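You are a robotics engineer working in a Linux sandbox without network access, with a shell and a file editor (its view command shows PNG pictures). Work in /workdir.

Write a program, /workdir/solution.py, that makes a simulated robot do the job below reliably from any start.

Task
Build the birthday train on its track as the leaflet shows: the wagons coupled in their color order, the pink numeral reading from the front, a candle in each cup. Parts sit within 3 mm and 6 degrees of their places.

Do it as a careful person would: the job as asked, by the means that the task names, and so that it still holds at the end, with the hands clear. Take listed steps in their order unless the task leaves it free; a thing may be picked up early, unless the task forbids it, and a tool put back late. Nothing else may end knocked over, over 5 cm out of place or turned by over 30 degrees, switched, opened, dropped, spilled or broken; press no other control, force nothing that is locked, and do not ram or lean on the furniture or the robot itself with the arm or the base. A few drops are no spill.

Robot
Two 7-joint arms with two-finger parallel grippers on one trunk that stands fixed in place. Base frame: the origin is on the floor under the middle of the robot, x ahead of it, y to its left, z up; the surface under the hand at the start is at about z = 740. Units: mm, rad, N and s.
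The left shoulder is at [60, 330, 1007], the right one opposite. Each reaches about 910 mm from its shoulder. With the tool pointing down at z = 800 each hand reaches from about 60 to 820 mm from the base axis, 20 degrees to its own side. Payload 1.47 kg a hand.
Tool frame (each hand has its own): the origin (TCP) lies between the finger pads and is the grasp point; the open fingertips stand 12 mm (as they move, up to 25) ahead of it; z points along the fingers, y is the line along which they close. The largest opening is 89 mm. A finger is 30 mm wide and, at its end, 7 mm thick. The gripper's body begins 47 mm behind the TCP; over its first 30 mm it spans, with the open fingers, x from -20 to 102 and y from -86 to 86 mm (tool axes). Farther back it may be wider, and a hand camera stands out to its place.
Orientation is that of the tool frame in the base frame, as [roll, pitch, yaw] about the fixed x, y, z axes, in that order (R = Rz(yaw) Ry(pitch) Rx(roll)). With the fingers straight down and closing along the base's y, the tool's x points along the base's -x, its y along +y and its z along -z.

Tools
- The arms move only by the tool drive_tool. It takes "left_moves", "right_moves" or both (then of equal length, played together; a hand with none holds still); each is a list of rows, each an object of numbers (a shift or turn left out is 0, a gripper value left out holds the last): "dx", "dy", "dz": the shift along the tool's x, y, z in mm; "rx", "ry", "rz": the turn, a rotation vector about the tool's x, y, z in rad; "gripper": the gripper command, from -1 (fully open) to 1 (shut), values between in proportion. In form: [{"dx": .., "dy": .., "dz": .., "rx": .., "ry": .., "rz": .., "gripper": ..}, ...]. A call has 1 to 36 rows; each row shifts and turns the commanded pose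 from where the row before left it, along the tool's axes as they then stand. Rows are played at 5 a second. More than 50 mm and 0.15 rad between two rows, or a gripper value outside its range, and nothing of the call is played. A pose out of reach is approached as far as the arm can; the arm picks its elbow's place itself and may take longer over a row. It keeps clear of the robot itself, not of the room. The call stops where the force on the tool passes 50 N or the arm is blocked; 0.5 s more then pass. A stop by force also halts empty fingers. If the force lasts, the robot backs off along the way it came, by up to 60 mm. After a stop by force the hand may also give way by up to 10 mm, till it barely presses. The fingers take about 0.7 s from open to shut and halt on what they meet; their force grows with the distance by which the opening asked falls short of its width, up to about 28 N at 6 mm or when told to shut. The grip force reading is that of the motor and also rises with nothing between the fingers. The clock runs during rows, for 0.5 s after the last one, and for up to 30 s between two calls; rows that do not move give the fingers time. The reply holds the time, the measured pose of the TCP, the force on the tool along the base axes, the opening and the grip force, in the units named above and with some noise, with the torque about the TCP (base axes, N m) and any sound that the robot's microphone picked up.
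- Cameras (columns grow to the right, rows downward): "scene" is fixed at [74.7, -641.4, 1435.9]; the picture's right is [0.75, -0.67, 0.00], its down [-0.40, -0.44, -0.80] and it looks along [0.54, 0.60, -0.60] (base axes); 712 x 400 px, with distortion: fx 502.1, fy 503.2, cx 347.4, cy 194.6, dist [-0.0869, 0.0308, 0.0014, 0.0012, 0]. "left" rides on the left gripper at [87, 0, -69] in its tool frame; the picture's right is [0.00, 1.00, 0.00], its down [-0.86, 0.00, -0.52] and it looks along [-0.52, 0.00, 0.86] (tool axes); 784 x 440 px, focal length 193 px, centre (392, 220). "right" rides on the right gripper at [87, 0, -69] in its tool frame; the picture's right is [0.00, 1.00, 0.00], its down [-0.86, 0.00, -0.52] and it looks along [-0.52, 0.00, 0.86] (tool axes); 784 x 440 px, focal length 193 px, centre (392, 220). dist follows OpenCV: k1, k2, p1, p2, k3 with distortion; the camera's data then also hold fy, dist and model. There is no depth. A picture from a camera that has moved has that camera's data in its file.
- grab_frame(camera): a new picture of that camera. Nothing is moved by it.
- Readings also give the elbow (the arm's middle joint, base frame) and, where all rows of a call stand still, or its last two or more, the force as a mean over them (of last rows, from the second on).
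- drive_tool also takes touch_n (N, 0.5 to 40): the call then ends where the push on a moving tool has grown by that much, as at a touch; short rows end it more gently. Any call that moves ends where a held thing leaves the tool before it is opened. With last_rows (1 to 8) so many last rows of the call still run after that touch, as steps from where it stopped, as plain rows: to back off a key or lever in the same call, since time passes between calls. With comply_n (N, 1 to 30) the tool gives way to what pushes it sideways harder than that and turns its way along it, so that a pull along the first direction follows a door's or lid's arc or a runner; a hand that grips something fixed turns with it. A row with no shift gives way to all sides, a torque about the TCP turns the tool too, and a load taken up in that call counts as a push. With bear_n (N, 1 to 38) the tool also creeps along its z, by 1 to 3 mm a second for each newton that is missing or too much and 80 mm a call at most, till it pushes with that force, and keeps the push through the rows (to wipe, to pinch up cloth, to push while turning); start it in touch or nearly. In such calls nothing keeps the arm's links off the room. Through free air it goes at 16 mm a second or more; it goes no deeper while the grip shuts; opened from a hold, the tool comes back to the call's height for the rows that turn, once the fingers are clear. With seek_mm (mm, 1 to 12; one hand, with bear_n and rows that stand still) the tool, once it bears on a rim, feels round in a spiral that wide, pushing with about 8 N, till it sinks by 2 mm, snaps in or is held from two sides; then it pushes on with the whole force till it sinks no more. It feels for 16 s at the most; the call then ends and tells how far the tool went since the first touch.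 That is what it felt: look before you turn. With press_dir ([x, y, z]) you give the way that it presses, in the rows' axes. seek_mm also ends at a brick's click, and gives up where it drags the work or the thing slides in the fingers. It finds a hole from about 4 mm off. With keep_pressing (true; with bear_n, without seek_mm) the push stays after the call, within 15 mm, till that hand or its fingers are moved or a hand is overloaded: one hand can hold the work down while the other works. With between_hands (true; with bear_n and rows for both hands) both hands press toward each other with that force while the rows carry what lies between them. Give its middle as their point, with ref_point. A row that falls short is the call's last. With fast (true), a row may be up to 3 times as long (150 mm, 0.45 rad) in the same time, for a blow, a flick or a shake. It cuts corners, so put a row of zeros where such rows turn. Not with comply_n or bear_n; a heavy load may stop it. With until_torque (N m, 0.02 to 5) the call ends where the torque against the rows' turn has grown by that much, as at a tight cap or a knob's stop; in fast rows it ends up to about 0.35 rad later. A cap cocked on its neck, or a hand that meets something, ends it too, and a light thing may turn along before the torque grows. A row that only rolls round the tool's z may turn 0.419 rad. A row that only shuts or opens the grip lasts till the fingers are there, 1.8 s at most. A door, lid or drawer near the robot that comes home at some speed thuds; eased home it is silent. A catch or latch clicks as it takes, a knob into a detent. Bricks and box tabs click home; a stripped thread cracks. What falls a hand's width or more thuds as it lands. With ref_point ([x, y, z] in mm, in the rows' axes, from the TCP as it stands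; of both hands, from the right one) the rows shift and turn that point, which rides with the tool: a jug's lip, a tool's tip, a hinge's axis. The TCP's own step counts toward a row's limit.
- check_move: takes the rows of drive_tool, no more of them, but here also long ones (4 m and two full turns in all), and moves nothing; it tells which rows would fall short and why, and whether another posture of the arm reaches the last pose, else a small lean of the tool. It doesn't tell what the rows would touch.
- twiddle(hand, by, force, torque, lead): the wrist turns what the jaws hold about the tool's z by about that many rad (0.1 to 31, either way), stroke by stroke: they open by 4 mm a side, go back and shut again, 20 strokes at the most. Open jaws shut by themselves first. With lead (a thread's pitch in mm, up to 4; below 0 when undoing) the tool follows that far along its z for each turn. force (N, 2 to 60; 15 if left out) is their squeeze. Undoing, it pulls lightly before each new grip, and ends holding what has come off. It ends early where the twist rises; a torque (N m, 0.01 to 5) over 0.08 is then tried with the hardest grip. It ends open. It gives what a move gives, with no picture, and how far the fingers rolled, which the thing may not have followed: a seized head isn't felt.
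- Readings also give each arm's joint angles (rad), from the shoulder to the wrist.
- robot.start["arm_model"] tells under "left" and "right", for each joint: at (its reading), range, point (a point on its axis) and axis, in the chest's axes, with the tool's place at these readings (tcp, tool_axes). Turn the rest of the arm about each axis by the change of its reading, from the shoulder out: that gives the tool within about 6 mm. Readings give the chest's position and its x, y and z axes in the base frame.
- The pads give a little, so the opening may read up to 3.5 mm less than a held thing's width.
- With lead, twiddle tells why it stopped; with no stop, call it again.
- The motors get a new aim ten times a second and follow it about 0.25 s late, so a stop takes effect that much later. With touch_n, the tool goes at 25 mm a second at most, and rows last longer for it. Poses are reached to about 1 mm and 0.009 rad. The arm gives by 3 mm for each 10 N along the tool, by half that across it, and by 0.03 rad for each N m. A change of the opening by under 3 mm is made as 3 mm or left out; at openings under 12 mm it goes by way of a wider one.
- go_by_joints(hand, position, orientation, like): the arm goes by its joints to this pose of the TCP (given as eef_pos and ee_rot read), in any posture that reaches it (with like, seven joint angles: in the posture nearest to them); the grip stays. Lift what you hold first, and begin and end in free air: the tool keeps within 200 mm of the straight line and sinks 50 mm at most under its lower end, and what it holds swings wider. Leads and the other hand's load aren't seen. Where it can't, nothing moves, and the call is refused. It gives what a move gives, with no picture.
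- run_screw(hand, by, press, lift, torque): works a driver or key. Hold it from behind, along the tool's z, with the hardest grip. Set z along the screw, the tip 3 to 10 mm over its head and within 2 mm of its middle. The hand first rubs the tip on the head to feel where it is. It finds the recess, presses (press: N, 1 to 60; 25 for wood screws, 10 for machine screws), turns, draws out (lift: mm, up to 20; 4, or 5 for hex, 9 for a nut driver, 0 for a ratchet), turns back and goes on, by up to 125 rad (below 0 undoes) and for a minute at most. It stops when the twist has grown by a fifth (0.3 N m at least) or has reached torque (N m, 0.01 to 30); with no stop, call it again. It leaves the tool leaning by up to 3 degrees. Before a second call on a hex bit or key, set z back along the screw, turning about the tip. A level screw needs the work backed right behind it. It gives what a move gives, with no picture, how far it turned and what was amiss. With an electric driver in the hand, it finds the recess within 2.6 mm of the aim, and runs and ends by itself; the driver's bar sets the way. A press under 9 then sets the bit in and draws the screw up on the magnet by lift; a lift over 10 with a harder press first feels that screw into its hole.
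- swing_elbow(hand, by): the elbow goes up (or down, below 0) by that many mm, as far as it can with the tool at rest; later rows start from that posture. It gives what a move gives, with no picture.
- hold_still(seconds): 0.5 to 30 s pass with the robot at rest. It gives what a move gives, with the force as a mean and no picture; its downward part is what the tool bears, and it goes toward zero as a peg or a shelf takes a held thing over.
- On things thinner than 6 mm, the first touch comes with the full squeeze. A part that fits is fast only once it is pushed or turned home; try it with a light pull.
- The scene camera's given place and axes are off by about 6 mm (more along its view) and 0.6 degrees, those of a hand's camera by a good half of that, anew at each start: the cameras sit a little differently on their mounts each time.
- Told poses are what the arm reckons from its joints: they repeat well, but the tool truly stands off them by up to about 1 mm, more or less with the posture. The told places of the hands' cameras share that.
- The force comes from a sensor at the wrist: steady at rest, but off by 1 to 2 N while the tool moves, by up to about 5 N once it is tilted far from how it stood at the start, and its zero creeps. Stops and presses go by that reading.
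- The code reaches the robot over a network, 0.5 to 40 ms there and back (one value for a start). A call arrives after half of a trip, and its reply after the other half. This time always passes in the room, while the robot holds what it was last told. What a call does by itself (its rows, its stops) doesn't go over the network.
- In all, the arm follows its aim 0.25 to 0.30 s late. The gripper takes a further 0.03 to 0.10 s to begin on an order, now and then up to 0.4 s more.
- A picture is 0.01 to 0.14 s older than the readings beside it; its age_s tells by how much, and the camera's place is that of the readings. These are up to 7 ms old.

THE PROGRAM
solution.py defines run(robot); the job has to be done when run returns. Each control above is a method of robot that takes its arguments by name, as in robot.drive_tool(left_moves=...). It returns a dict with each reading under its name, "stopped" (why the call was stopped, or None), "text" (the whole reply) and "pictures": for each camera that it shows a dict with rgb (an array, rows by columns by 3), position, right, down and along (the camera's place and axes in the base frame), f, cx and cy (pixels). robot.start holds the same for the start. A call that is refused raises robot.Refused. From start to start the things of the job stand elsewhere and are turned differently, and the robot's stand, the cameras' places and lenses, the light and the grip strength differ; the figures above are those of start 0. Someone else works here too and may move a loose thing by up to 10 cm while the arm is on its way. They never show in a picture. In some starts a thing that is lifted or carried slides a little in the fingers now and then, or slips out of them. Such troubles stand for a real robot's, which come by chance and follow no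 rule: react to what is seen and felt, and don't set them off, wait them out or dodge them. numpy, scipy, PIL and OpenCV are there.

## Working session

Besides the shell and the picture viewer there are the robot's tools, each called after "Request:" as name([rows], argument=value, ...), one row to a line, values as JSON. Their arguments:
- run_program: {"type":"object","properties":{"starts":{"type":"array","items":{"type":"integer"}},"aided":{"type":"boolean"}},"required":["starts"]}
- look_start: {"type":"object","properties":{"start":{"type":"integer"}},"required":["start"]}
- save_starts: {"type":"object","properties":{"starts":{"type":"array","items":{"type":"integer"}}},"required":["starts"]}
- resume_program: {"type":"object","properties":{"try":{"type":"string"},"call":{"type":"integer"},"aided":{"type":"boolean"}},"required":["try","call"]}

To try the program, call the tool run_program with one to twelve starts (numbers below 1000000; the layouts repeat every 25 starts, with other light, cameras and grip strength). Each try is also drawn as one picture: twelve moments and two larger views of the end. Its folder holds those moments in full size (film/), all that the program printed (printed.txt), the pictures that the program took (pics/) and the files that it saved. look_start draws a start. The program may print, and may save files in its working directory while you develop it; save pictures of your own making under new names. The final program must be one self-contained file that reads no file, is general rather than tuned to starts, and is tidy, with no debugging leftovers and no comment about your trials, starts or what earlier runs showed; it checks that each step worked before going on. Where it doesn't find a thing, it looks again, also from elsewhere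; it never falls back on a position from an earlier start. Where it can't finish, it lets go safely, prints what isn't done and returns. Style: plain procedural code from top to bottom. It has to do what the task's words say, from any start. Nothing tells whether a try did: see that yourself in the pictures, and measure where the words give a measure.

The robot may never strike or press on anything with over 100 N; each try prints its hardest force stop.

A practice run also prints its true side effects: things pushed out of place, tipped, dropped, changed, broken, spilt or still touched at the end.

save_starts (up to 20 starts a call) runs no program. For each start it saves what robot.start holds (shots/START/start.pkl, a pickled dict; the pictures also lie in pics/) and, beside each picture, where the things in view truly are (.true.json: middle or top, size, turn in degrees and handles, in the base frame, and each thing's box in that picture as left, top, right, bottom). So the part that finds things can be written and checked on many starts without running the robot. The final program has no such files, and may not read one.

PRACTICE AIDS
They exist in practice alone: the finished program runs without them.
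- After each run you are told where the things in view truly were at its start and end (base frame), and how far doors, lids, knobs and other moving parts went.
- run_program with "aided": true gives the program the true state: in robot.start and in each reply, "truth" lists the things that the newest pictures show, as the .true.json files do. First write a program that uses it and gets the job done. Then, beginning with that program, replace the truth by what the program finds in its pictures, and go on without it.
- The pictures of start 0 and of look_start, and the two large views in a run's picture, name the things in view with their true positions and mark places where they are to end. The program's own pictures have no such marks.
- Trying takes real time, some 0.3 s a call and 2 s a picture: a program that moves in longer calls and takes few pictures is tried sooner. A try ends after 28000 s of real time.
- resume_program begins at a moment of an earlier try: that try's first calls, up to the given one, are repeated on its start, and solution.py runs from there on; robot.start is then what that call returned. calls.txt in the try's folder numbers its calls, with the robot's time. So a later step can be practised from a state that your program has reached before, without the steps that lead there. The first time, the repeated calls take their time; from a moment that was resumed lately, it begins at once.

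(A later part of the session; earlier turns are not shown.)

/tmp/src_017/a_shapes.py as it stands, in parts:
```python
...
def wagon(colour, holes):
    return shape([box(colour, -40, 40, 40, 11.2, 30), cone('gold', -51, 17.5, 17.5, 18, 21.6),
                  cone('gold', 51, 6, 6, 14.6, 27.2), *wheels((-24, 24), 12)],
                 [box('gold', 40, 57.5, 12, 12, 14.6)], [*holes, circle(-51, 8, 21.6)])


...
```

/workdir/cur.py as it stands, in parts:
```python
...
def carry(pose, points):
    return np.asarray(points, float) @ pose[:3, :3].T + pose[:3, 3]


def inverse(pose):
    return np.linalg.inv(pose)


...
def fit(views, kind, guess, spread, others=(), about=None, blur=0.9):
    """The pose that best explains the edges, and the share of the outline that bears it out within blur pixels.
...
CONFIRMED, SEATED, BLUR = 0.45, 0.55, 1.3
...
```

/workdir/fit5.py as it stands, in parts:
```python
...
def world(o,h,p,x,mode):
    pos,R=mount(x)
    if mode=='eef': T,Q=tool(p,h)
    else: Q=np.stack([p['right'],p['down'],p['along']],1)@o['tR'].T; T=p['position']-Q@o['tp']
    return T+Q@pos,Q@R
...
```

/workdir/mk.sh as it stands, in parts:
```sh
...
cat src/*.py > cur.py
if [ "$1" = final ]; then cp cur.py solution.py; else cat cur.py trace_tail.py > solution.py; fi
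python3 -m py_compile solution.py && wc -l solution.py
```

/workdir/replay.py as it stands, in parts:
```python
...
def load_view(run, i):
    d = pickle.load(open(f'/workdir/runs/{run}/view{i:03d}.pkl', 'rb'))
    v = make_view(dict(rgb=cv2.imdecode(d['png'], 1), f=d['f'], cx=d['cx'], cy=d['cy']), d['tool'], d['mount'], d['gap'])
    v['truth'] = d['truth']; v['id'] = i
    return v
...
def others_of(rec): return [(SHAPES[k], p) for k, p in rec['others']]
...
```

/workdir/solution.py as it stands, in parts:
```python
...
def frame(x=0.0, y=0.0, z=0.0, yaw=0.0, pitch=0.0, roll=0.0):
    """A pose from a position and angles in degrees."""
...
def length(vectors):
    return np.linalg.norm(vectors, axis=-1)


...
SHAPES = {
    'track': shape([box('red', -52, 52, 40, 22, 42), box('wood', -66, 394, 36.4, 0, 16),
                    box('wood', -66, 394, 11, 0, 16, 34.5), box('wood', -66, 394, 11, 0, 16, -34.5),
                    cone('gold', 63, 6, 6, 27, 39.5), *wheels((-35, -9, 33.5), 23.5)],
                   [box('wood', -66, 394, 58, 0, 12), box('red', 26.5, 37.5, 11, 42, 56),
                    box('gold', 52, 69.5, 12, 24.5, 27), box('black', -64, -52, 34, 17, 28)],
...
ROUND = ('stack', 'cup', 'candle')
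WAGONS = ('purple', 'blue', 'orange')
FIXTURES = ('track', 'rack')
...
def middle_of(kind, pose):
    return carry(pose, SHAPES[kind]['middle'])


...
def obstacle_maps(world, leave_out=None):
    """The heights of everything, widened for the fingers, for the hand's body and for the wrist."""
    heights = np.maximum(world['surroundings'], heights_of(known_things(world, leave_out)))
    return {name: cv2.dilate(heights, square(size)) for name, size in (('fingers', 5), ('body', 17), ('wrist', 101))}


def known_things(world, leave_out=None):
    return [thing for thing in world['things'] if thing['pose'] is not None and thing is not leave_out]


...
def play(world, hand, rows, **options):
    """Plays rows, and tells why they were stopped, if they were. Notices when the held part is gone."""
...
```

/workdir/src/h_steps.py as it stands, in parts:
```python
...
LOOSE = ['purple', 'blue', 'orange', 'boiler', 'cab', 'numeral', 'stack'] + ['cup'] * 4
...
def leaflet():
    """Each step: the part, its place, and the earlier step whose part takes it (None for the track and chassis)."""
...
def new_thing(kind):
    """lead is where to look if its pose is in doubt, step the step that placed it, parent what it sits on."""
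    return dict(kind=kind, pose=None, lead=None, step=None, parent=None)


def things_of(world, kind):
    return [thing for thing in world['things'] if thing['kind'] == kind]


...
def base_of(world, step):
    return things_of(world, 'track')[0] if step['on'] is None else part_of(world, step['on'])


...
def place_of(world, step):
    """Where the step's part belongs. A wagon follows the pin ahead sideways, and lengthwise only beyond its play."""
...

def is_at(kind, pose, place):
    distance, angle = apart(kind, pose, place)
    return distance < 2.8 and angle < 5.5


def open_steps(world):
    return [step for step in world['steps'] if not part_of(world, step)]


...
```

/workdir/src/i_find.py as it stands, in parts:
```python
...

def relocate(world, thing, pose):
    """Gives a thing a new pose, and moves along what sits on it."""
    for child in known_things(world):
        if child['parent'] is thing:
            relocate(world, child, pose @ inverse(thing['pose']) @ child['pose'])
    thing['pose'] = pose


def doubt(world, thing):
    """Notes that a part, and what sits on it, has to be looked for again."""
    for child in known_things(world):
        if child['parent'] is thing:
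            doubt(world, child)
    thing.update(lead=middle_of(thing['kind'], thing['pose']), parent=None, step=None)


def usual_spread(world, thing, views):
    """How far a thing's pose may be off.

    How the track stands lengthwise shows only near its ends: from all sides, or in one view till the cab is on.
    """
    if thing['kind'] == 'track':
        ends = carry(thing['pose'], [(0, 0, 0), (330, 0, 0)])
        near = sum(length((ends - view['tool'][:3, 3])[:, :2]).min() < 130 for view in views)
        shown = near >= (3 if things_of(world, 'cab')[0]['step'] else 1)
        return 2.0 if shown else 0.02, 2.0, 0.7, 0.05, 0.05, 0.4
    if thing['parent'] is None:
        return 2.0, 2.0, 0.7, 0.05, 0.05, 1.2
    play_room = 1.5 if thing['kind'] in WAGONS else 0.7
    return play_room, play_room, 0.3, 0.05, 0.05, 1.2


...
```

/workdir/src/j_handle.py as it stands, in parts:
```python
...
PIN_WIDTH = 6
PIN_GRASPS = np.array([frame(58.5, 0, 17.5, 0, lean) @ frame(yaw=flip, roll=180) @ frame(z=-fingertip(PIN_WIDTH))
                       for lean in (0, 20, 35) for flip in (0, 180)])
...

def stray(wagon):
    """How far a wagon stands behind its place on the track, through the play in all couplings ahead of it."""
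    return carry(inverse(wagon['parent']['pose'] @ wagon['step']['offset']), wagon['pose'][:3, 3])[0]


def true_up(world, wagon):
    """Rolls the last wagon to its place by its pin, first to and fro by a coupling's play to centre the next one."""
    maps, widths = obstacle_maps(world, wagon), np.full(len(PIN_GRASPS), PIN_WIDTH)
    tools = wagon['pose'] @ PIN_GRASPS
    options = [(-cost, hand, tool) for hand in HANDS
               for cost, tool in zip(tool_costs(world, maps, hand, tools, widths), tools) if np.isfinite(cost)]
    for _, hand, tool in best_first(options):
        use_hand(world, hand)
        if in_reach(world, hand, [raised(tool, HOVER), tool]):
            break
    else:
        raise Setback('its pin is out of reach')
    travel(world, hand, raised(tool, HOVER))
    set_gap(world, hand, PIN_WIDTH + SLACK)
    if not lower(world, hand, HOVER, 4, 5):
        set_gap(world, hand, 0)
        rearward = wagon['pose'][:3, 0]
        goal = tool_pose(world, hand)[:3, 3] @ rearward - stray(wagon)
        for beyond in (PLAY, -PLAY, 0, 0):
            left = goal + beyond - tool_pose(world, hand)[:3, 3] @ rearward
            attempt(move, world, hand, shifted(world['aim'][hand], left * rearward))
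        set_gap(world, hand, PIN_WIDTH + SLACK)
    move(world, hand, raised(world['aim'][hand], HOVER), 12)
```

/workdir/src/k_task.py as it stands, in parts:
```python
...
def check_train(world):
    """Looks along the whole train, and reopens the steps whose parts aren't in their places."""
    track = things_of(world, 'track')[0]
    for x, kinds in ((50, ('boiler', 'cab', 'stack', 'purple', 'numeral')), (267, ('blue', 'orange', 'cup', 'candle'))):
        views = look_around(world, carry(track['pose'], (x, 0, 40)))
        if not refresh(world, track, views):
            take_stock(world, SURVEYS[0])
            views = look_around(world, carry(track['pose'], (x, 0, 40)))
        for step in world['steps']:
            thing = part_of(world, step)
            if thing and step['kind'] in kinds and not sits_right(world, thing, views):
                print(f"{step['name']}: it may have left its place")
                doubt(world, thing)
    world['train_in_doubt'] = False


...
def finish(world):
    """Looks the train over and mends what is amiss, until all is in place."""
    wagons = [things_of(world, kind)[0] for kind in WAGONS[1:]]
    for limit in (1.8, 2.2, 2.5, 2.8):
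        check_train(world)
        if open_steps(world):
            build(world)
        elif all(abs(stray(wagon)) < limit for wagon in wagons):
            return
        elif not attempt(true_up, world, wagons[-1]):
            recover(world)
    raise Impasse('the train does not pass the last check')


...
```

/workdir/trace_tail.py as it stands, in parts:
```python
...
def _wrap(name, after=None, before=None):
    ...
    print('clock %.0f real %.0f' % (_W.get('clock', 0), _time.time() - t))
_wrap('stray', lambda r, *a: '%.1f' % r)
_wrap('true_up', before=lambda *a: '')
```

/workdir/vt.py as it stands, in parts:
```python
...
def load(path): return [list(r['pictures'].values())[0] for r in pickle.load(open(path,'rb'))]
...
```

View /workdir/runs/027_start1014/film.png

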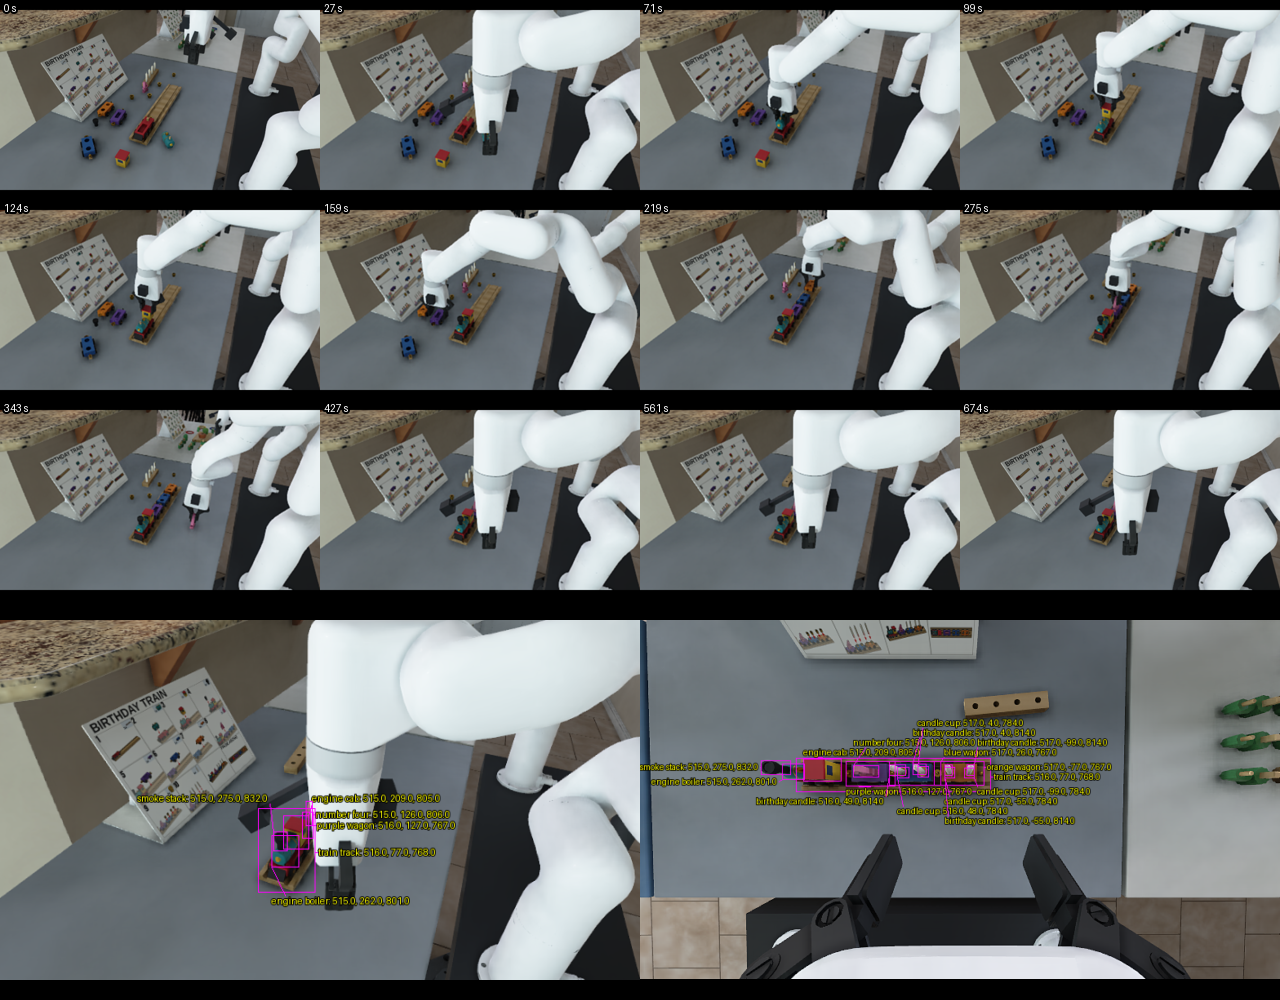

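```bash
cd /workdir && cat > t_strict.py <<'E'
import sys, glob, pickle, numpy as np
from cur import *
NAME = {'train track': 'track', 'engine boiler': 'boiler', 'smoke stack': 'stack', 'engine cab': 'cab', 'purple wagon': 'purple',
         'blue wagon': 'blue', 'orange wagon': 'orange', 'number four': 'numeral', 'candle cup': 'cup', 'birthday candle': 'candle'}
SEAT={'blue':[216],'orange':[318],'cup':[194,238,296,340],'candle':[194,238,296,340],'purple':[114],'numeral':[114],'cab':[32],'boiler':[-19.6],'stack':[-35.3]}
OFF={'blue':-1.1,'orange':-1.1,'purple':-1.1,'boiler':-2.4}
rows=[]
for run in sorted(sum((glob.glob(f'/workdir/runs/{n}_start*') for n in sys.argv[1].split(',')),[])):
    F=[f for f in pickle.load(open(run+'/fits.pkl','rb')) if 'guess' in f]
    vs=F[-1]['views']
    if len(vs)<3 or F[-1]['kind']!='candle': continue
    last=[f for f in F if f['views']==vs]
    tr=[f for f in last if f['kind']=='track'][-1]['result'][0]
    yaws=[np.arctan2(f['result'][0][1,0],f['result'][0][0,0]) for f in F if f['kind']=='track' and f['result'][1]>0.6]
    a=np.angle(np.exp(1j*np.array(yaws)).mean()); ax=np.array([np.cos(a),np.sin(a)]); ay=np.array([-ax[1],ax[0]])
    T={}
    for f in sorted(glob.glob(run+'/view*.pkl'))[-6:]:
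        TT=pickle.load(open(f,'rb'))['truth']; c=[t for t in TT if t['name']=='train track']
        if not c: continue
        for t in TT:
            k=NAME.get(t['name'])
            if k in SEAT:
                d=np.array(t['centre'][:2])-c[0]['centre'][:2]; x=d@ax+164-OFF.get(k,0); i=np.argmin(abs(x-np.array(SEAT[k])))
                T[k,i]=np.array([x-SEAT[k][i],d@ay])
    E={}
    for f in last:
        k=f['kind']
        if k in SEAT:
            p=carry(inverse(tr),carry(f['result'][0],(0,0,{'candle':35,'cup':10}.get(k,0)))); i=np.argmin(abs(p[0]-np.array(SEAT[k]))); E[k,i]=np.array([p[0]-SEAT[k][i],p[1]])
    rows.append((run,T,E))
print(len(rows))
eng=np.array([(T['cab',0]+T['boiler',0])/2 for _,T,E in rows]); print('engine',eng.mean(0).round(2),eng.std(0).round(2))
for key in sorted(rows[0][2]):
    t=np.array([T[key] for _,T,E in rows if key in E]); e=np.array([E[key] for _,T,E in rows if key in E])
    print('%-8s%d'%key,'true',t.mean(0).round(2),t.std(0).round(2),'est',e.mean(0).round(2),e.std(0).round(2),'est-true sd',(e-t).std(0).round(2))
for kid,par in [(('cup',0),('blue',0)),(('cup',1),('blue',0)),(('cup',2),('orange',0)),(('cup',3),('orange',0))]+[(('candle',i),('cup',i)) for i in range(4)]:
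    t=np.array([T[kid]-T[par] for _,T,E in rows]); e=np.array([E[kid]-E[par] for _,T,E in rows])
    print(kid,'-',par,'true',t.mean(0).round(2),t.std(0).round(2),'est',e.mean(0).round(2),e.std(0).round(2),'est-true sd',(e-t).std(0).round(2))
print('worst true',np.sort([max(np.hypot(*v) for v in T.values()) for _,T,E in rows]).round(1))
print('worst est ',np.sort([max(np.hypot(*v) for v in E.values()) for _,T,E in rows]).round(1))
pickle.dump(rows,open('strict.pkl','wb'))
E
OMP_NUM_THREADS=1 python3 t_strict.py 022,025,026
```

```text
35
engine [-0.1   0.03] [0.43 0.42]
blue    0 true [0.28 0.09] [0.87 0.42] est [0.06 0.06] [0.92 0.4 ] est-true sd [0.88 0.38]
candle  0 true [-0.18  0.06] [1.21 0.68] est [-0.11  0.15] [1.18 0.65] est-true sd [0.73 0.49]
candle  1 true [-0.32  0.11] [0.97 0.63] est [-0.28  0.05] [0.84 0.59] est-true sd [0.73 0.48]
candle  2 true [-0.48 -0.19] [1.35 0.92] est [-0.36 -0.19] [1.17 0.72] est-true sd [0.8  0.48]
candle  3 true [-0.78 -0.2 ] [1.23 0.88] est [-0.73 -0.12] [1.16 0.75] est-true sd [0.8  0.49]
cup     0 true [-0.14  0.21] [1.04 0.56] est [-0.15  0.08] [0.98 0.56] est-true sd [0.7  0.39]
cup     1 true [-0.23 -0.03] [0.98 0.57] est [-0.18 -0.02] [0.85 0.53] est-true sd [0.65 0.38]
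cup     2 true [-0.34 -0.07] [1.25 0.7 ] est [-0.32 -0.17] [0.99 0.62] est-true sd [0.76 0.38]
cup     3 true [-0.61 -0.06] [1.05 0.82] est [-0.34 -0.07] [1.07 0.62] est-true sd [0.71 0.49]
orange  0 true [ 0.15 -0.05] [1.12 0.62] est [-0.23  0.06] [0.89 0.53] est-true sd [0.69 0.43]
('cup', 0) - ('blue', 0) true [-0.42  0.12] [0.58 0.58] est [-0.21  0.01] [0.43 0.44] est-true sd [0.54 0.48]
('cup', 1) - ('blue', 0) true [-0.51 -0.11] [0.58 0.49] est [-0.24 -0.08] [0.58 0.32] est-true sd [0.64 0.51]
('cup', 2) - ('orange', 0) true [-0.49 -0.02] [0.49 0.53] est [-0.09 -0.22] [0.33 0.43] est-true sd [0.37 0.46]
('cup', 3) - ('orange', 0) true [-0.76 -0.01] [0.49 0.53] est [-0.12 -0.13] [0.37 0.43] est-true sd [0.49 0.41]
('candle', 0) - ('cup', 0) true [-0.04 -0.15] [0.58 0.54] est [0.04 0.07] [0.4  0.28] est-true sd [0.47 0.48]
('candle', 1) - ('cup', 1) true [-0.09  0.14] [0.37 0.54] est [-0.1   0.07] [0.34 0.26] est-true sd [0.42 0.53]
('candle', 2) - ('cup', 2) true [-0.14 -0.13] [0.55 0.56] est [-0.04 -0.02] [0.37 0.29] est-true sd [0.46 0.5 ]
('candle', 3) - ('cup', 3) true [-0.17 -0.14] [0.5  0.43] est [-0.39 -0.05] [0.3  0.33] est-true sd [0.45 0.35]
worst true [1.3 1.4 1.4 1.5 1.5 1.6 1.6 1.7 1.7 1.7 1.8 1.8 1.8 1.9 1.9 2.  2.  2.
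 2.  2.  2.1 2.1 2.1 2.2 2.2 2.2 2.2 2.2 2.2 2.3 2.3 2.3 2.4 2.6 5.3]
worst est  [0.4 0.9 1.  1.  1.  1.  1.  1.2 1.2 1.2 1.3 1.4 1.4 1.5 1.5 1.6 1.6 1.6
 1.6 1.7 1.7 1.7 1.7 1.8 1.8 2.  2.1 2.1 2.3 2.3 2.5 2.9 3.  3.  4. ]
```

```bash
cd /workdir && OMP_NUM_THREADS=1 python3 t_strict.py 026 | head -12; python3 - <<'E'
import pickle,numpy as np
for run,T,E in pickle.load(open('/workdir/strict.pkl','rb')):
    ks=[('blue',0),('cup',0),('cup',1),('candle',0),('candle',1),('orange',0),('cup',2),('cup',3),('candle',2),('candle',3)]
    print(run[-8:],'eng %.1f'%((T['cab',0][0]+T['boiler',0][0]+T['stack',0][0])/3),'est',np.array([E[k][0] for k in ks]).round(1),'mean(est-true) %.1f'%np.mean([E[k][0]-T[k][0] for k in ks]))
E
```

```text
12
engine [-0.23 -0.08] [0.38 0.43]
blue    0 true [0.56 0.1 ] [0.57 0.32] est [0.64 0.12] [0.75 0.26] est-true sd [0.8  0.22]
candle  0 true [0.16 0.22] [0.98 0.5 ] est [0.53 0.41] [1.17 0.4 ] est-true sd [0.57 0.32]
candle  1 true [-0.23 -0.08] [0.62 0.73] est [0.21 0.05] [0.82 0.57] est-true sd [0.68 0.48]
candle  2 true [-0.6   0.11] [1.02 0.89] est [-0.14  0.09] [1.32 0.64] est-true sd [0.97 0.35]
candle  3 true [-0.63 -0.25] [1.12 0.87] est [-0.3  -0.06] [1.34 0.7 ] est-true sd [0.92 0.4 ]
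cup     0 true [0.24 0.32] [0.85 0.58] est [0.51 0.36] [0.99 0.32] est-true sd [0.73 0.45]
cup     1 true [0.02 0.01] [0.73 0.54] est [0.32 0.03] [0.81 0.5 ] est-true sd [0.63 0.34]
cup     2 true [-0.26  0.12] [0.96 0.56] est [0.01 0.01] [1.09 0.57] est-true sd [0.78 0.32]
cup     3 true [-0.47 -0.02] [0.82 0.84] est [0.09 0.  ] [1.24 0.59] est-true sd [0.78 0.47]
orange  0 true [0.15 0.09] [0.97 0.51] est [0.09 0.16] [1.02 0.49] est-true sd [0.66 0.37]
start101 eng 0.4 est [ 0.   0.3 -0.2  0.2  0.2  0.3  0.1  1.  -0.   1.1] mean(est-true) -0.2
start103 eng 0.1 est [ 0.5  0.7  0.7  0.6  0.5 -1.  -0.4 -1.4 -0.6 -1.6] mean(est-true) 0.5
start104 eng 0.1 est [ 0.2 -0.2  0.7 -0.7  0.8  0.8  0.4  1.2 -0.1  0.9] mean(est-true) 0.1
start106 eng 0.1 est [ 1.   0.3  0.1  0.2  0.2  0.3  0.2 -0.1  0.2 -0.7] mean(est-true) -0.3
start107 eng -1.0 est [-0.2 -0.8 -1.2 -1.  -1.5 -1.4 -1.9 -1.8 -2.5 -2.3] mean(est-true) -0.2
start109 eng -0.3 est [ 1.8  2.   0.8  2.2  0.7  0.6  0.1  0.8 -0.2  0.2] mean(est-true) 0.0
start110 eng 0.4 est [ 0.1 -0.7 -0.6 -1.  -1.1 -1.7 -2.  -2.1 -2.2 -3. ] mean(est-true) -0.9
start111 eng -0.6 est [ 0.  -0.5 -0.4 -0.1 -0.2 -0.5 -0.3  0.1 -0.2  0.3] mean(est-true) 0.4
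start113 eng 0.4 est [1.7 2.1 1.8 2.7 1.3 1.8 2.2 1.9 2.9 1.2] mean(est-true) 1.2
start116 eng 0.0 est [1.4 1.7 1.2 1.6 1.2 0.4 0.3 0.3 0.3 0. ] mean(est-true) 0.8
start122 eng -0.5 est [ 1.6  1.1  1.   1.2  0.8  0.2  0.2 -0.2 -0.3 -0.7] mean(est-true) 1.6
_start87 eng 0.4 est [-0.3  0.   0.1  0.6 -0.2  1.4  1.2  1.4  0.9  1. ] mean(est-true) 0.6
```

```bash
cd /workdir && cat > t_len.py <<'E'
from replay import *
import subprocess
rows=pickle.load(open('strict.pkl','rb'))
ks=[('blue',0),('cup',0),('cup',1),('candle',0),('candle',1),('orange',0),('cup',2),('cup',3),('candle',2),('candle',3)]
out=[]
for run,T,E in rows:
    F=[f for f in pickle.load(open(run+'/fits.pkl','rb')) if 'guess' in f]
    v2=F[-1]['views']; v1=[f['views'] for f in F if f['views']!=v2][-1]
    if len(v1)!=3: continue
    f2=[f for f in F if f['views']==v2 and f['kind']=='track'][-1]; f1=[f for f in F if f['views']==v1 and f['kind']=='track'][-1]
    tr=f2['result'][0]; cm=np.mean([E[k][0]-T[k][0] for k in ks])
    name=run.split('/')[-1]; V1=[load_view(name,i) for i in v1]; V2=[load_view(name,i) for i in v2]
    def along(vs,f):
        p=tr
        for _ in range(2): p=fit(vs,'track',p,(2,2,.7,.05,.05,.4),others_of(f2),p,BLUR)[0]
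        return carry(inverse(tr),p[:3,3])[0]
    d=[along(V2,f2),along(V1,f1),along(V1+V2,f2)]+[along([v],f2) for v in V2]
    same=np.allclose(pickle.load(open(f'{run}/view{v1[0]:03d}.pkl','rb'))['mount'],pickle.load(open(f'{run}/view{v2[0]:03d}.pkl','rb'))['mount'])
    out.append([same,*(cm-np.array(d))]); print(name,same,np.round(out[-1][1:],1),flush=True)
o=np.array(out,float); A,B=o[:,1],o[:,2]
for n,x in (('look2',A),('look1',B),('joint',o[:,3]),('avg',(A+B)/2),('mean of singles',o[:,4:].mean(1))): print(n,x.mean().round(2),x.std().round(2))
E
OMP_NUM_THREADS=1 python3 t_strict.py 022,025,026 >/dev/null; OMP_NUM_THREADS=1 python3 t_len.py
```

```text
022_start52 True [ 1.3 -0.5  0.   1.   1.2 -0.3]
022_start54 True [-0.6 -0.3 -0.4 -0.6 -0.4  0.5]
022_start55 True [-0.3 -0.8 -0.7 -0.4  0.2 -0.5]
022_start56 False [ 0.1  1.1  0.5 -0.1 -0.   1.8]
022_start57 False [ 1.  -0.5  0.  -0.5  0.8  1.2]
022_start58 True [ 1.3 -0.2  0.2  1.2  1.1  0. ]
022_start59 False [-0.1  1.1  0.5  1.4  0.5 -0. ]
022_start63 False [ 0.6  0.3  0.4 -0.1  0.6  2.4]
022_start65 False [0.3 0.  0.2 0.8 0.2 0.4]
022_start66 False [-0.1 -0.5 -0.4 -0.1 -0.1  2.2]
022_start68 False [-0.9 -0.3 -0.1  2.   0.  -0.2]
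022_start71 False [-0.1 -1.3 -0.2  0.2 -0.  -0.6]
025_start56 False [-0.1  0.3 -0.1 -0.5 -0.2  1.5]
025_start75 False [ 0.9 -0.7 -0.4  1.9  0.6  0.9]
025_start76 False [-0.2 -0.8 -0.8 -1.2  0.1  0.9]
025_start77 True [ 1.2 -0.3  0.3 -0.1  1.2  1.1]
025_start80 True [ 0.3 -0.4  0.1  0.8  0.1  0.3]
025_start89 False [ 0.  -1.1 -0.6  0.9 -0.2 -0.2]
025_start90 False [0.3 0.1 0.5 1.4 0.3 0.1]
025_start92 False [-0.6 -0.3 -0.   0.9 -0.5 -0.6]
025_start95 False [ 0.3 -1.2 -0.9 -0.3  0.9  0.4]
025_start98 False [ 0.2 -0.6 -0.2  1.8  0.1  0.4]
025_start99 False [ 0.8  0.8  0.9  1.8 -0.2 -0.4]
026_start101 False [-0.2  0.3 -0.  -0.  -0.  -0.5]
026_start103 False [ 0.5 -0.1  0.   1.6  0.5  0.5]
026_start104 True [-0.1  0.3  0.1 -0.  -0.1  1.8]
026_start106 False [-0.3 -0.3 -0.1  1.1 -0.1 -0.3]
026_start107 False [-0.3 -0.5 -0.5  1.6 -0.  -0.1]
026_start109 False [-0.1 -1.5 -0.7  1.5  0.4  0. ]
026_start110 False [ 0.  -1.2 -1.2  1.  -1.  -0.8]
026_start111 False [ 0.4 -0.3 -0.   0.7  0.1  0.2]
026_start113 False [ 1.6 -0.8 -0.5 -0.8  0.4  2.6]
026_start116 False [0.8 0.7 0.7 0.5 0.9 1.1]
026_start122 False [1.6 0.2 0.4 2.4 1.1 0.2]
026_start87 False [0.6 0.4 0.4 0.6 0.9 0.8]
look2 0.29 0.63
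look1 -0.26 0.64
joint -0.08 0.47
avg 0.01 0.47
mean of singles 0.46 0.39
```

```bash
cd /workdir && python3 - <<'E'
def between(p,a,b,new):
    s=open(p).read(); i=s.index(a); j=s.index(b,i) if b else len(s)
    open(p,'w').write(s[:i]+new+s[j:])
def sub(p,*pairs):
    s=open(p).read()
    for a,b in pairs:
        assert s.count(a)==1,(p,a)
        s=s.replace(a,b)
    open(p,'w').write(s)
between('src/i_find.py','def relocate','def usual_spread','''def with_load(world, thing):
    """The thing and all that sits on it."""
    children = [child for child in known_things(world) if child['parent'] is thing]
    return [thing] + [part for child in children for part in with_load(world, child)]


def relocate(world, thing, pose):
    """Gives a thing a new pose, and moves along what sits on it."""
    for part in with_load(world, thing)[1:]:
        part['pose'] = pose @ inverse(thing['pose']) @ part['pose']
    thing['pose'] = pose


def doubt(world, thing):
    """Notes that a part, and what sits on it, has to be looked for again."""
    for part in with_load(world, thing):
        part.update(lead=middle_of(part['kind'], part['pose']), parent=None, step=None)


''')
sub('src/h_steps.py',('def is_at(','''def ideal_place(world, step):
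    """Where the step's part would be if no coupling or seat had any play."""
    return (ideal_place(world, step['on']) if step['on'] else base_of(world, step)['pose']) @ step['offset']


def is_at('''))
between('src/j_handle.py','def stray(','    options = [(-cost','''def strays(world, wagon):
    """How far a wagon and each part on it stand behind and beside their ideal places."""
    return np.array([carry(inverse(ideal_place(world, part['step'])), middle_of(part['kind'], part['pose']))
                     - SHAPES[part['kind']]['middle'] for part in with_load(world, wagon)])[:, :2]


def true_up(world, wagon):
    """Rolls the last wagon to its place by its pin, first to and fro by a coupling's play to centre the next one."""
    maps, widths = obstacle_maps(world, wagon), np.full(len(PIN_GRASPS), PIN_WIDTH)
    behind, beside = strays(world, wagon).mean(0)
    tools = wagon['pose'] @ frame(y=-beside) @ PIN_GRASPS
''')
sub('src/j_handle.py',('@ rearward - stray(wagon)','@ rearward - behind'))
sub('src/k_task.py',
 ('''    """Looks along the whole train, and reopens the steps whose parts aren't in their places."""
    track = things_of(world, 'track')[0]
''','''    """Looks along the whole train, and reopens the steps whose parts aren't in their places.

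    Lengthwise, the track is taken to stand midway between what the views of its two ends tell.
    """
    track, sightings = things_of(world, 'track')[0], []
'''),
 ('''                doubt(world, thing)
    world['train_in_doubt'] = False''','''                doubt(world, thing)
        sightings.append(track['pose'])
    track['pose'] = track['pose'] @ frame(np.clip((inverse(sightings[1]) @ sightings[0])[0, 3] / 2, -1, 1))
    world['train_in_doubt'] = False'''),
 ('(1.8, 2.2, 2.5, 2.8)','(2.0, 2.3, 2.6, 2.9)'),
 ('all(abs(stray(wagon)) < limit for wagon in wagons)','all(length(strays(world, wagon)).max() < limit for wagon in wagons)'))
sub('trace_tail.py',("_wrap('stray', lambda r, *a: '%.1f' % r)","_wrap('strays', lambda r, w, t: '%s %s' % (t['kind'], r.T.round(1).tolist()))"))
E
./mk.sh final && python3 lint.py | grep -v '^[0-9]'; awk 'length>120' solution.py | wc -l; ./mk.sh; cat > t_unit.py <<'E'
from dev import *
w=dict(steps=leaflet(),things=[new_thing(k) for k in [*FIXTURES,*LOOSE]+['candle']*4])
things_of(w,'track')[0]['pose']=frame(500,200,740,-93)
for s in w['steps']:
    t=next(t for t in things_of(w,s['kind']) if t['step'] is None)
    t.update(pose=place_of(w,s)@frame(0.5,0.2,0,77*(s['kind'] in ROUND)),step=s,parent=base_of(w,s))
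for k in WAGONS: print(k,[p['kind'] for p in with_load(w,things_of(w,k)[0])],strays(w,things_of(w,k)[0]).round(2).tolist())
relocate(w,things_of(w,'track')[0],frame(400,100,740,30)); print(strays(w,things_of(w,'orange')[0]).round(2).tolist())
doubt(w,things_of(w,'blue')[0]); print([s['name'] for s in open_steps(w)])
E
python3 t_unit.py
```

```text
1777 solution.py
unused top-level run
0
1874 solution.py
purple ['purple', 'numeral'] [[0.5, 0.2], [1.0, 0.4]]
blue ['blue', 'cup', 'candle', 'cup', 'candle'] [[0.5, 0.32], [1.0, 0.52], [0.92, 1.05], [1.0, 0.52], [0.92, 1.05]]
orange ['orange', 'cup', 'candle', 'cup', 'candle'] [[0.5, 0.39], [1.0, 0.59], [0.92, 1.12], [1.0, 0.59], [0.92, 1.12]]
[[0.5, 0.39], [1.0, 0.59], [0.92, 1.12], [1.0, 0.59], [0.92, 1.12]]
['blue wagon', 'cup 1', 'cup 2', 'candle 1', 'candle 2']
```

Request:
run_program(starts=[1023,1005,1008,1017,1021,1014,107,110], aided=true)

```text
start 1023: the program ran to its end; ended at 498 s after 310 calls; force stops 0; side effects: none; picture: runs/028_start1023/film.png
truly, at the start (base frame, mm): train track middle [531.0, -16.0, 768.0], turned -93.0 degrees; engine boiler middle [792.0, 305.0, 767.0], turned -122.0 degrees; smoke stack middle [343.0, 178.0, 755.0], turned -162.0 degrees; engine cab middle [617.0, 324.0, 763.0], turned -124.0 degrees; purple wagon middle [655.0, 200.0, 755.0], turned -84.0 degrees; blue wagon middle [619.0, 456.0, 755.0], turned 139.0 degrees; orange wagon middle [754.0, 157.0, 755.0], turned -101.0 degrees; number four middle [676.0, -369.0, 772.0], turned -116.0 degrees; candle cup middle [609.0, -154.0, 750.0], turned -96.0 degrees; birthday candle middle [682.0, -142.0, 781.0], turned -88.0 degrees; candle cup middle [622.0, -222.0, 750.0], turned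 -108.0 degrees; birthday candle middle [683.0, -192.0, 781.0], turned -88.0 degrees; candle cup middle [525.0, -335.0, 750.0], turned -102.0 degrees; birthday candle middle [685.0, -242.0, 781.0], turned -88.0 degrees; candle cup middle [599.0, -282.0, 750.0], turned 154.0 degrees; birthday candle middle [687.0, -292.0, 781.0], turned -88.0 degrees
truly, at the end (base frame, mm): train track middle [531.0, -16.0, 768.0], turned -93.0 degrees; engine boiler middle [539.0, 171.0, 801.0], turned -93.0 degrees; smoke stack middle [540.0, 184.0, 832.0], turned 149.0 degrees; engine cab middle [537.0, 117.0, 805.0], turned 87.0 degrees; purple wagon middle [533.0, 35.0, 767.0], turned -93.0 degrees; blue wagon middle [528.0, -66.0, 767.0], turned -93.0 degrees; orange wagon middle [524.0, -168.0, 767.0], turned -93.0 degrees; number four middle [533.0, 35.0, 806.0], turned -93.0 degrees; candle cup middle [529.0, -45.0, 784.0], turned 111.0 degrees; birthday candle middle [530.0, -45.0, 814.0], turned -138.0 degrees; candle cup middle [527.0, -88.0, 784.0], turned -169.0 degrees; birthday candle middle [526.0, -88.0, 814.0], turned -168.0 degrees; candle cup middle [523.0, -190.0, 784.0], turned 179.0 degrees; birthday candle middle [525.0, -146.0, 814.0], turned 178.0 degrees; candle cup middle [525.0, -147.0, 784.0], turned -43.0 degrees; birthday candle middle [523.0, -190.0, 814.0], turned 163.0 degrees
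The train is built.
clock 498 real 719

start 1005: the program ran to its end; ended at 530 s after 321 calls; force stops 0; side effects: none; picture: runs/028_start1005/film.png
truly, at the start (base frame, mm): train track middle [460.0, -76.0, 768.0], turned -178.0 degrees; engine boiler middle [725.0, 215.0, 767.0], turned 4.0 degrees; smoke stack middle [409.0, 56.0, 755.0], turned 88.0 degrees; engine cab middle [475.0, 206.0, 763.0], turned 10.0 degrees; purple wagon middle [652.0, 111.0, 755.0], turned -76.0 degrees; blue wagon middle [743.0, 318.0, 755.0], turned -146.0 degrees; orange wagon middle [745.0, 121.0, 755.0], turned -92.0 degrees; number four middle [433.0, -446.0, 772.0], turned -73.0 degrees; candle cup middle [505.0, -246.0, 750.0], turned -109.0 degrees; birthday candle middle [711.0, -165.0, 781.0], turned -86.0 degrees; candle cup middle [548.0, -323.0, 750.0], turned -59.0 degrees; birthday candle middle [714.0, -215.0, 781.0], turned -86.0 degrees; candle cup middle [608.0, -279.0, 750.0], turned -41.0 degrees; birthday candle middle [718.0, -265.0, 781.0], turned -86.0 degrees; candle cup middle [746.0, -406.0, 750.0], turned -115.0 degrees; birthday candle middle [721.0, -314.0, 781.0], turned -86.0 degrees
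truly, at the end (base frame, mm): train track middle [460.0, -76.0, 768.0], turned -178.0 degrees; engine boiler middle [646.0, -70.0, 801.0], turned -179.0 degrees; smoke stack middle [659.0, -70.0, 832.0], turned -44.0 degrees; engine cab middle [592.0, -72.0, 805.0], turned -89.0 degrees; purple wagon middle [511.0, -74.0, 767.0], turned -178.0 degrees; blue wagon middle [410.0, -77.0, 767.0], turned -179.0 degrees; orange wagon middle [307.0, -80.0, 767.0], turned -178.0 degrees; number four middle [510.0, -74.0, 806.0], turned -179.0 degrees; candle cup middle [431.0, -77.0, 784.0], turned 160.0 degrees; birthday candle middle [431.0, -77.0, 814.0], turned -105.0 degrees; candle cup middle [387.0, -77.0, 784.0], turned -52.0 degrees; birthday candle middle [387.0, -77.0, 814.0], turned -178.0 degrees; candle cup middle [329.0, -79.0, 784.0], turned 140.0 degrees; birthday candle middle [329.0, -78.0, 814.0], turned -150.0 degrees; candle cup middle [285.0, -80.0, 784.0], turned -127.0 degrees; birthday candle middle [285.0, -79.0, 814.0], turned -163.0 degrees
The train is built.
clock 530 real 769

start 1008: the program ran to its end; ended at 531 s after 336 calls; force stops 0; side effects: none; picture: runs/028_start1008/film.png
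truly, at the start (base frame, mm): train track middle [462.0, 115.0, 768.0], turned -89.0 degrees; engine boiler middle [529.0, 553.0, 767.0], turned -76.0 degrees; smoke stack middle [341.0, 367.0, 755.0], turned -114.0 degrees; engine cab middle [677.0, 269.0, 763.0], turned 176.0 degrees; purple wagon middle [577.0, 165.0, 755.0], turned -73.0 degrees; blue wagon middle [765.0, 521.0, 755.0], turned -73.0 degrees; orange wagon middle [745.0, 262.0, 755.0], turned -88.0 degrees; number four middle [863.0, -160.0, 772.0], turned -42.0 degrees; candle cup middle [694.0, -22.0, 750.0], turned -124.0 degrees; birthday candle middle [733.0, -88.0, 781.0], turned -90.0 degrees; candle cup middle [541.0, -196.0, 750.0], turned 18.0 degrees; birthday candle middle [734.0, -138.0, 781.0], turned -90.0 degrees; candle cup middle [551.0, -250.0, 750.0], turned -58.0 degrees; birthday candle middle [734.0, -188.0, 781.0], turned -90.0 degrees; candle cup middle [623.0, -284.0, 750.0], turned -7.0 degrees; birthday candle middle [734.0, -238.0, 781.0], turned -90.0 degrees
truly, at the end (base frame, mm): train track middle [462.0, 115.0, 768.0], turned -89.0 degrees; engine boiler middle [460.0, 301.0, 801.0], turned -89.0 degrees; smoke stack middle [460.0, 314.0, 832.0], turned 67.0 degrees; engine cab middle [460.0, 247.0, 805.0], turned -180.0 degrees; purple wagon middle [461.0, 166.0, 767.0], turned -89.0 degrees; blue wagon middle [463.0, 64.0, 767.0], turned -89.0 degrees; orange wagon middle [465.0, -38.0, 767.0], turned -89.0 degrees; number four middle [461.0, 165.0, 806.0], turned -89.0 degrees; candle cup middle [463.0, 85.0, 784.0], turned 84.0 degrees; birthday candle middle [463.0, 85.0, 814.0], turned 31.0 degrees; candle cup middle [464.0, 41.0, 784.0], turned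 -54.0 degrees; birthday candle middle [464.0, 41.0, 814.0], turned 44.0 degrees; candle cup middle [465.0, -17.0, 784.0], turned -41.0 degrees; birthday candle middle [465.0, -17.0, 814.0], turned 32.0 degrees; candle cup middle [466.0, -60.0, 784.0], turned -97.0 degrees; birthday candle middle [466.0, -60.0, 814.0], turned 180.0 degrees
The train is built.
clock 531 real 761

start 1017: the program ran to its end; ended at 639 s after 379 calls; force stops 0; side effects: none; picture: runs/028_start1017/film.png
truly, at the start (base frame, mm): train track middle [492.0, -13.0, 768.0], turned -81.0 degrees; engine boiler middle [444.0, 292.0, 767.0], turned 89.0 degrees; smoke stack middle [596.0, 302.0, 755.0], turned 29.0 degrees; engine cab middle [585.0, 472.0, 763.0], turned 177.0 degrees; purple wagon middle [686.0, 71.0, 755.0], turned -122.0 degrees; blue wagon middle [712.0, 392.0, 755.0], turned 20.0 degrees; orange wagon middle [752.0, 239.0, 755.0], turned -95.0 degrees; number four middle [362.0, -248.0, 772.0], turned -34.0 degrees; candle cup middle [672.0, -142.0, 750.0], turned -103.0 degrees; birthday candle middle [752.0, -234.0, 781.0], turned -112.0 degrees; candle cup middle [565.0, -292.0, 750.0], turned -130.0 degrees; birthday candle middle [733.0, -280.0, 781.0], turned -112.0 degrees; candle cup middle [618.0, -186.0, 750.0], turned -96.0 degrees; birthday candle middle [714.0, -326.0, 781.0], turned -112.0 degrees; candle cup middle [603.0, -421.0, 750.0], turned -127.0 degrees; birthday candle middle [695.0, -372.0, 781.0], turned -112.0 degrees
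truly, at the end (base frame, mm): train track middle [492.0, -13.0, 768.0], turned -81.0 degrees; engine boiler middle [465.0, 170.0, 801.0], turned -81.0 degrees; smoke stack middle [462.0, 183.0, 832.0], turned -67.0 degrees; engine cab middle [472.0, 117.0, 805.0], turned -171.0 degrees; purple wagon middle [485.0, 36.0, 767.0], turned -82.0 degrees; blue wagon middle [501.0, -65.0, 767.0], turned -81.0 degrees; orange wagon middle [515.0, -165.0, 767.0], turned -81.0 degrees; number four middle [485.0, 35.0, 806.0], turned -82.0 degrees; candle cup middle [504.0, -87.0, 784.0], turned 76.0 degrees; birthday candle middle [497.0, -43.0, 814.0], turned 39.0 degrees; candle cup middle [512.0, -144.0, 784.0], turned 33.0 degrees; birthday candle middle [504.0, -87.0, 814.0], turned 114.0 degrees; candle cup middle [497.0, -44.0, 784.0], turned -148.0 degrees; birthday candle middle [512.0, -144.0, 814.0], turned 129.0 degrees; candle cup middle [519.0, -188.0, 784.0], turned 76.0 degrees; birthday candle middle [518.0, -188.0, 814.0], turned 114.0 degrees
blue wagon: it is no longer there
cup 2: it slipped out of the fingers
The train is built.
clock 639 real 914

start 1021: the program ran to its end; ended at 609 s after 357 calls; force stops 0; side effects: none; picture: runs/028_start1021/film.png
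truly, at the start (base frame, mm): train track middle [541.0, 41.0, 768.0], turned -92.0 degrees; engine boiler middle [408.0, 184.0, 767.0], turned -39.0 degrees; smoke stack middle [440.0, 333.0, 755.0], turned -167.0 degrees; engine cab middle [644.0, 498.0, 763.0], turned 98.0 degrees; purple wagon middle [636.0, 89.0, 755.0], turned -90.0 degrees; blue wagon middle [619.0, 377.0, 755.0], turned -171.0 degrees; orange wagon middle [745.0, 141.0, 755.0], turned -92.0 degrees; number four middle [348.0, -209.0, 772.0], turned -174.0 degrees; candle cup middle [704.0, -99.0, 750.0], turned -72.0 degrees; birthday candle middle [773.0, -213.0, 781.0], turned -96.0 degrees; candle cup middle [630.0, -156.0, 750.0], turned -92.0 degrees; birthday candle middle [768.0, -263.0, 781.0], turned -96.0 degrees; candle cup middle [579.0, -298.0, 750.0], turned -123.0 degrees; birthday candle middle [762.0, -312.0, 781.0], turned -96.0 degrees; candle cup middle [603.0, -225.0, 750.0], turned -40.0 degrees; birthday candle middle [757.0, -362.0, 781.0], turned -96.0 degrees
truly, at the end (base frame, mm): train track middle [541.0, 41.0, 768.0], turned -92.0 degrees; engine boiler middle [546.0, 228.0, 801.0], turned -92.0 degrees; smoke stack middle [546.0, 241.0, 832.0], turned 71.0 degrees; engine cab middle [544.0, 174.0, 805.0], turned 89.0 degrees; purple wagon middle [542.0, 93.0, 767.0], turned -91.0 degrees; blue wagon middle [539.0, -11.0, 767.0], turned -92.0 degrees; orange wagon middle [536.0, -112.0, 767.0], turned -91.0 degrees; number four middle [542.0, 92.0, 806.0], turned -91.0 degrees; candle cup middle [539.0, -33.0, 784.0], turned 111.0 degrees; birthday candle middle [540.0, 11.0, 814.0], turned -16.0 degrees; candle cup middle [540.0, 11.0, 784.0], turned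 162.0 degrees; birthday candle middle [539.0, -33.0, 814.0], turned 28.0 degrees; candle cup middle [536.0, -135.0, 784.0], turned 65.0 degrees; birthday candle middle [536.0, -91.0, 814.0], turned 15.0 degrees; candle cup middle [536.0, -91.0, 784.0], turned -102.0 degrees; birthday candle middle [536.0, -135.0, 814.0], turned -24.0 degrees
boiler: it has turned in the fingers
The train is built.
clock 609 real 869

start 1014: the program ran to its end; ended at 606 s after 358 calls; force stops 0; side effects: none; picture: runs/028_start1014/film.png
truly, at the start (base frame, mm): train track middle [516.0, 76.0, 768.0], turned -90.0 degrees; engine boiler middle [403.0, 261.0, 767.0], turned -44.0 degrees; smoke stack middle [729.0, 291.0, 755.0], turned 140.0 degrees; engine cab middle [518.0, 413.0, 763.0], turned -87.0 degrees; purple wagon middle [659.0, 219.0, 755.0], turned -83.0 degrees; blue wagon middle [671.0, 415.0, 755.0], turned 137.0 degrees; orange wagon middle [744.0, 195.0, 755.0], turned -87.0 degrees; number four middle [654.0, -47.0, 772.0], turned 84.0 degrees; candle cup middle [685.0, 48.0, 750.0], turned -76.0 degrees; birthday candle middle [678.0, -115.0, 781.0], turned -84.0 degrees; candle cup middle [607.0, -3.0, 750.0], turned -126.0 degrees; birthday candle middle [683.0, -165.0, 781.0], turned -84.0 degrees; candle cup middle [604.0, -131.0, 750.0], turned -76.0 degrees; birthday candle middle [688.0, -214.0, 781.0], turned -84.0 degrees; candle cup middle [568.0, -277.0, 750.0], turned -76.0 degrees; birthday candle middle [693.0, -264.0, 781.0], turned -84.0 degrees
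truly, at the end (base frame, mm): train track middle [516.0, 77.0, 768.0], turned -90.0 degrees; engine boiler middle [514.0, 263.0, 801.0], turned -89.0 degrees; smoke stack middle [514.0, 276.0, 832.0], turned 95.0 degrees; engine cab middle [515.0, 209.0, 805.0], turned 90.0 degrees; purple wagon middle [515.0, 127.0, 767.0], turned -90.0 degrees; blue wagon middle [517.0, 24.0, 767.0], turned -90.0 degrees; orange wagon middle [517.0, -78.0, 767.0], turned -90.0 degrees; number four middle [515.0, 126.0, 806.0], turned -90.0 degrees; candle cup middle [517.0, -56.0, 784.0], turned -92.0 degrees; birthday candle middle [517.0, 47.0, 814.0], turned -74.0 degrees; candle cup middle [517.0, 46.0, 784.0], turned -171.0 degrees; birthday candle middle [516.0, 2.0, 814.0], turned 151.0 degrees; candle cup middle [517.0, 2.0, 784.0], turned 68.0 degrees; birthday candle middle [517.0, -56.0, 814.0], turned 150.0 degrees; candle cup middle [518.0, -100.0, 784.0], turned -155.0 degrees; birthday candle middle [518.0, -100.0, 814.0], turned 151.0 degrees
The train is built.
clock 606 real 849

start 107: the program ran to its end; ended at 647 s after 381 calls; force stops 0; side effects: none; picture: runs/028_start107/film.png
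truly, at the start (base frame, mm): train track middle [488.0, -34.0, 768.0], turned -97.0 degrees; engine boiler middle [585.0, 240.0, 767.0], turned 179.0 degrees; smoke stack middle [761.0, 261.0, 755.0], turned 91.0 degrees; engine cab middle [700.0, 322.0, 763.0], turned 77.0 degrees; purple wagon middle [633.0, 96.0, 755.0], turned -105.0 degrees; blue wagon middle [733.0, 421.0, 755.0], turned 18.0 degrees; orange wagon middle [752.0, 144.0, 755.0], turned -95.0 degrees; number four middle [618.0, -385.0, 772.0], turned 83.0 degrees; candle cup middle [583.0, -126.0, 750.0], turned -98.0 degrees; birthday candle middle [704.0, -129.0, 781.0], turned -99.0 degrees; candle cup middle [602.0, -252.0, 750.0], turned -102.0 degrees; birthday candle middle [696.0, -179.0, 781.0], turned -99.0 degrees; candle cup middle [560.0, -332.0, 750.0], turned -64.0 degrees; birthday candle middle [689.0, -228.0, 781.0], turned -99.0 degrees; candle cup middle [720.0, -356.0, 750.0], turned 119.0 degrees; birthday candle middle [681.0, -278.0, 781.0], turned -99.0 degrees
truly, at the end (base frame, mm): train track middle [488.0, -34.0, 768.0], turned -97.0 degrees; engine boiler middle [509.0, 152.0, 801.0], turned -97.0 degrees; smoke stack middle [511.0, 164.0, 832.0], turned -125.0 degrees; engine cab middle [503.0, 97.0, 805.0], turned 83.0 degrees; purple wagon middle [493.0, 17.0, 767.0], turned -97.0 degrees; blue wagon middle [482.0, -84.0, 767.0], turned -97.0 degrees; orange wagon middle [470.0, -186.0, 767.0], turned -96.0 degrees; number four middle [493.0, 17.0, 806.0], turned -97.0 degrees; candle cup middle [485.0, -63.0, 784.0], turned 152.0 degrees; birthday candle middle [485.0, -63.0, 814.0], turned 130.0 degrees; candle cup middle [479.0, -106.0, 784.0],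 turned -139.0 degrees; birthday candle middle [479.0, -106.0, 814.0], turned 173.0 degrees; candle cup middle [472.0, -165.0, 784.0], turned 169.0 degrees; birthday candle middle [472.0, -164.0, 814.0], turned -97.0 degrees; candle cup middle [467.0, -208.0, 784.0], turned 60.0 degrees; birthday candle middle [467.0, -208.0, 814.0], turned 128.0 degrees
cab: it slipped out of the fingers
purple wagon: it slipped out of the fingers
cup 1: it slipped out of the fingers
The train is built.
clock 647 real 922

start 110: the program ran to its end; ended at 528 s after 317 calls; force stops 0; side effects: none; picture: runs/028_start110/film.png
truly, at the start (base frame, mm): train track middle [507.0, 33.0, 768.0], turned -89.0 degrees; engine boiler middle [669.0, 74.0, 767.0], turned 132.0 degrees; smoke stack middle [336.0, 225.0, 755.0], turned 114.0 degrees; engine cab middle [441.0, 424.0, 763.0], turned -147.0 degrees; purple wagon middle [639.0, 237.0, 755.0], turned -138.0 degrees; blue wagon middle [683.0, 389.0, 755.0], turned 98.0 degrees; orange wagon middle [743.0, 196.0, 755.0], turned 89.0 degrees; number four middle [375.0, -57.0, 772.0], turned 11.0 degrees; candle cup middle [717.0, -86.0, 750.0], turned -102.0 degrees; birthday candle middle [770.0, -169.0, 781.0], turned -115.0 degrees; candle cup middle [661.0, -101.0, 750.0], turned -63.0 degrees; birthday candle middle [749.0, -214.0, 781.0], turned -115.0 degrees; candle cup middle [630.0, -208.0, 750.0], turned 24.0 degrees; birthday candle middle [728.0, -260.0, 781.0], turned -115.0 degrees; candle cup middle [564.0, -269.0, 750.0], turned -29.0 degrees; birthday candle middle [707.0, -305.0, 781.0], turned -115.0 degrees
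truly, at the end (base frame, mm): train track middle [507.0, 33.0, 768.0], turned -89.0 degrees; engine boiler middle [505.0, 218.0, 801.0], turned -89.0 degrees; smoke stack middle [504.0, 232.0, 832.0], turned 40.0 degrees; engine cab middle [505.0, 164.0, 805.0], turned -180.0 degrees; purple wagon middle [506.0, 84.0, 767.0], turned -89.0 degrees; blue wagon middle [508.0, -18.0, 767.0], turned -89.0 degrees; orange wagon middle [510.0, -120.0, 767.0], turned -89.0 degrees; number four middle [507.0, 83.0, 806.0], turned -89.0 degrees; candle cup middle [510.0, -143.0, 784.0], turned 125.0 degrees; birthday candle middle [508.0, 2.0, 814.0], turned -44.0 degrees; candle cup middle [508.0, 3.0, 784.0], turned -48.0 degrees; birthday candle middle [508.0, -41.0, 814.0], turned -44.0 degrees; candle cup middle [509.0, -41.0, 784.0], turned -169.0 degrees; birthday candle middle [509.0, -100.0, 814.0], turned 151.0 degrees; candle cup middle [509.0, -100.0, 784.0], turned -12.0 degrees; birthday candle middle [510.0, -143.0, 814.0], turned 166.0 degrees
blue wagon: it slipped out of the fingers
The train is built.
clock 528 real 749
```

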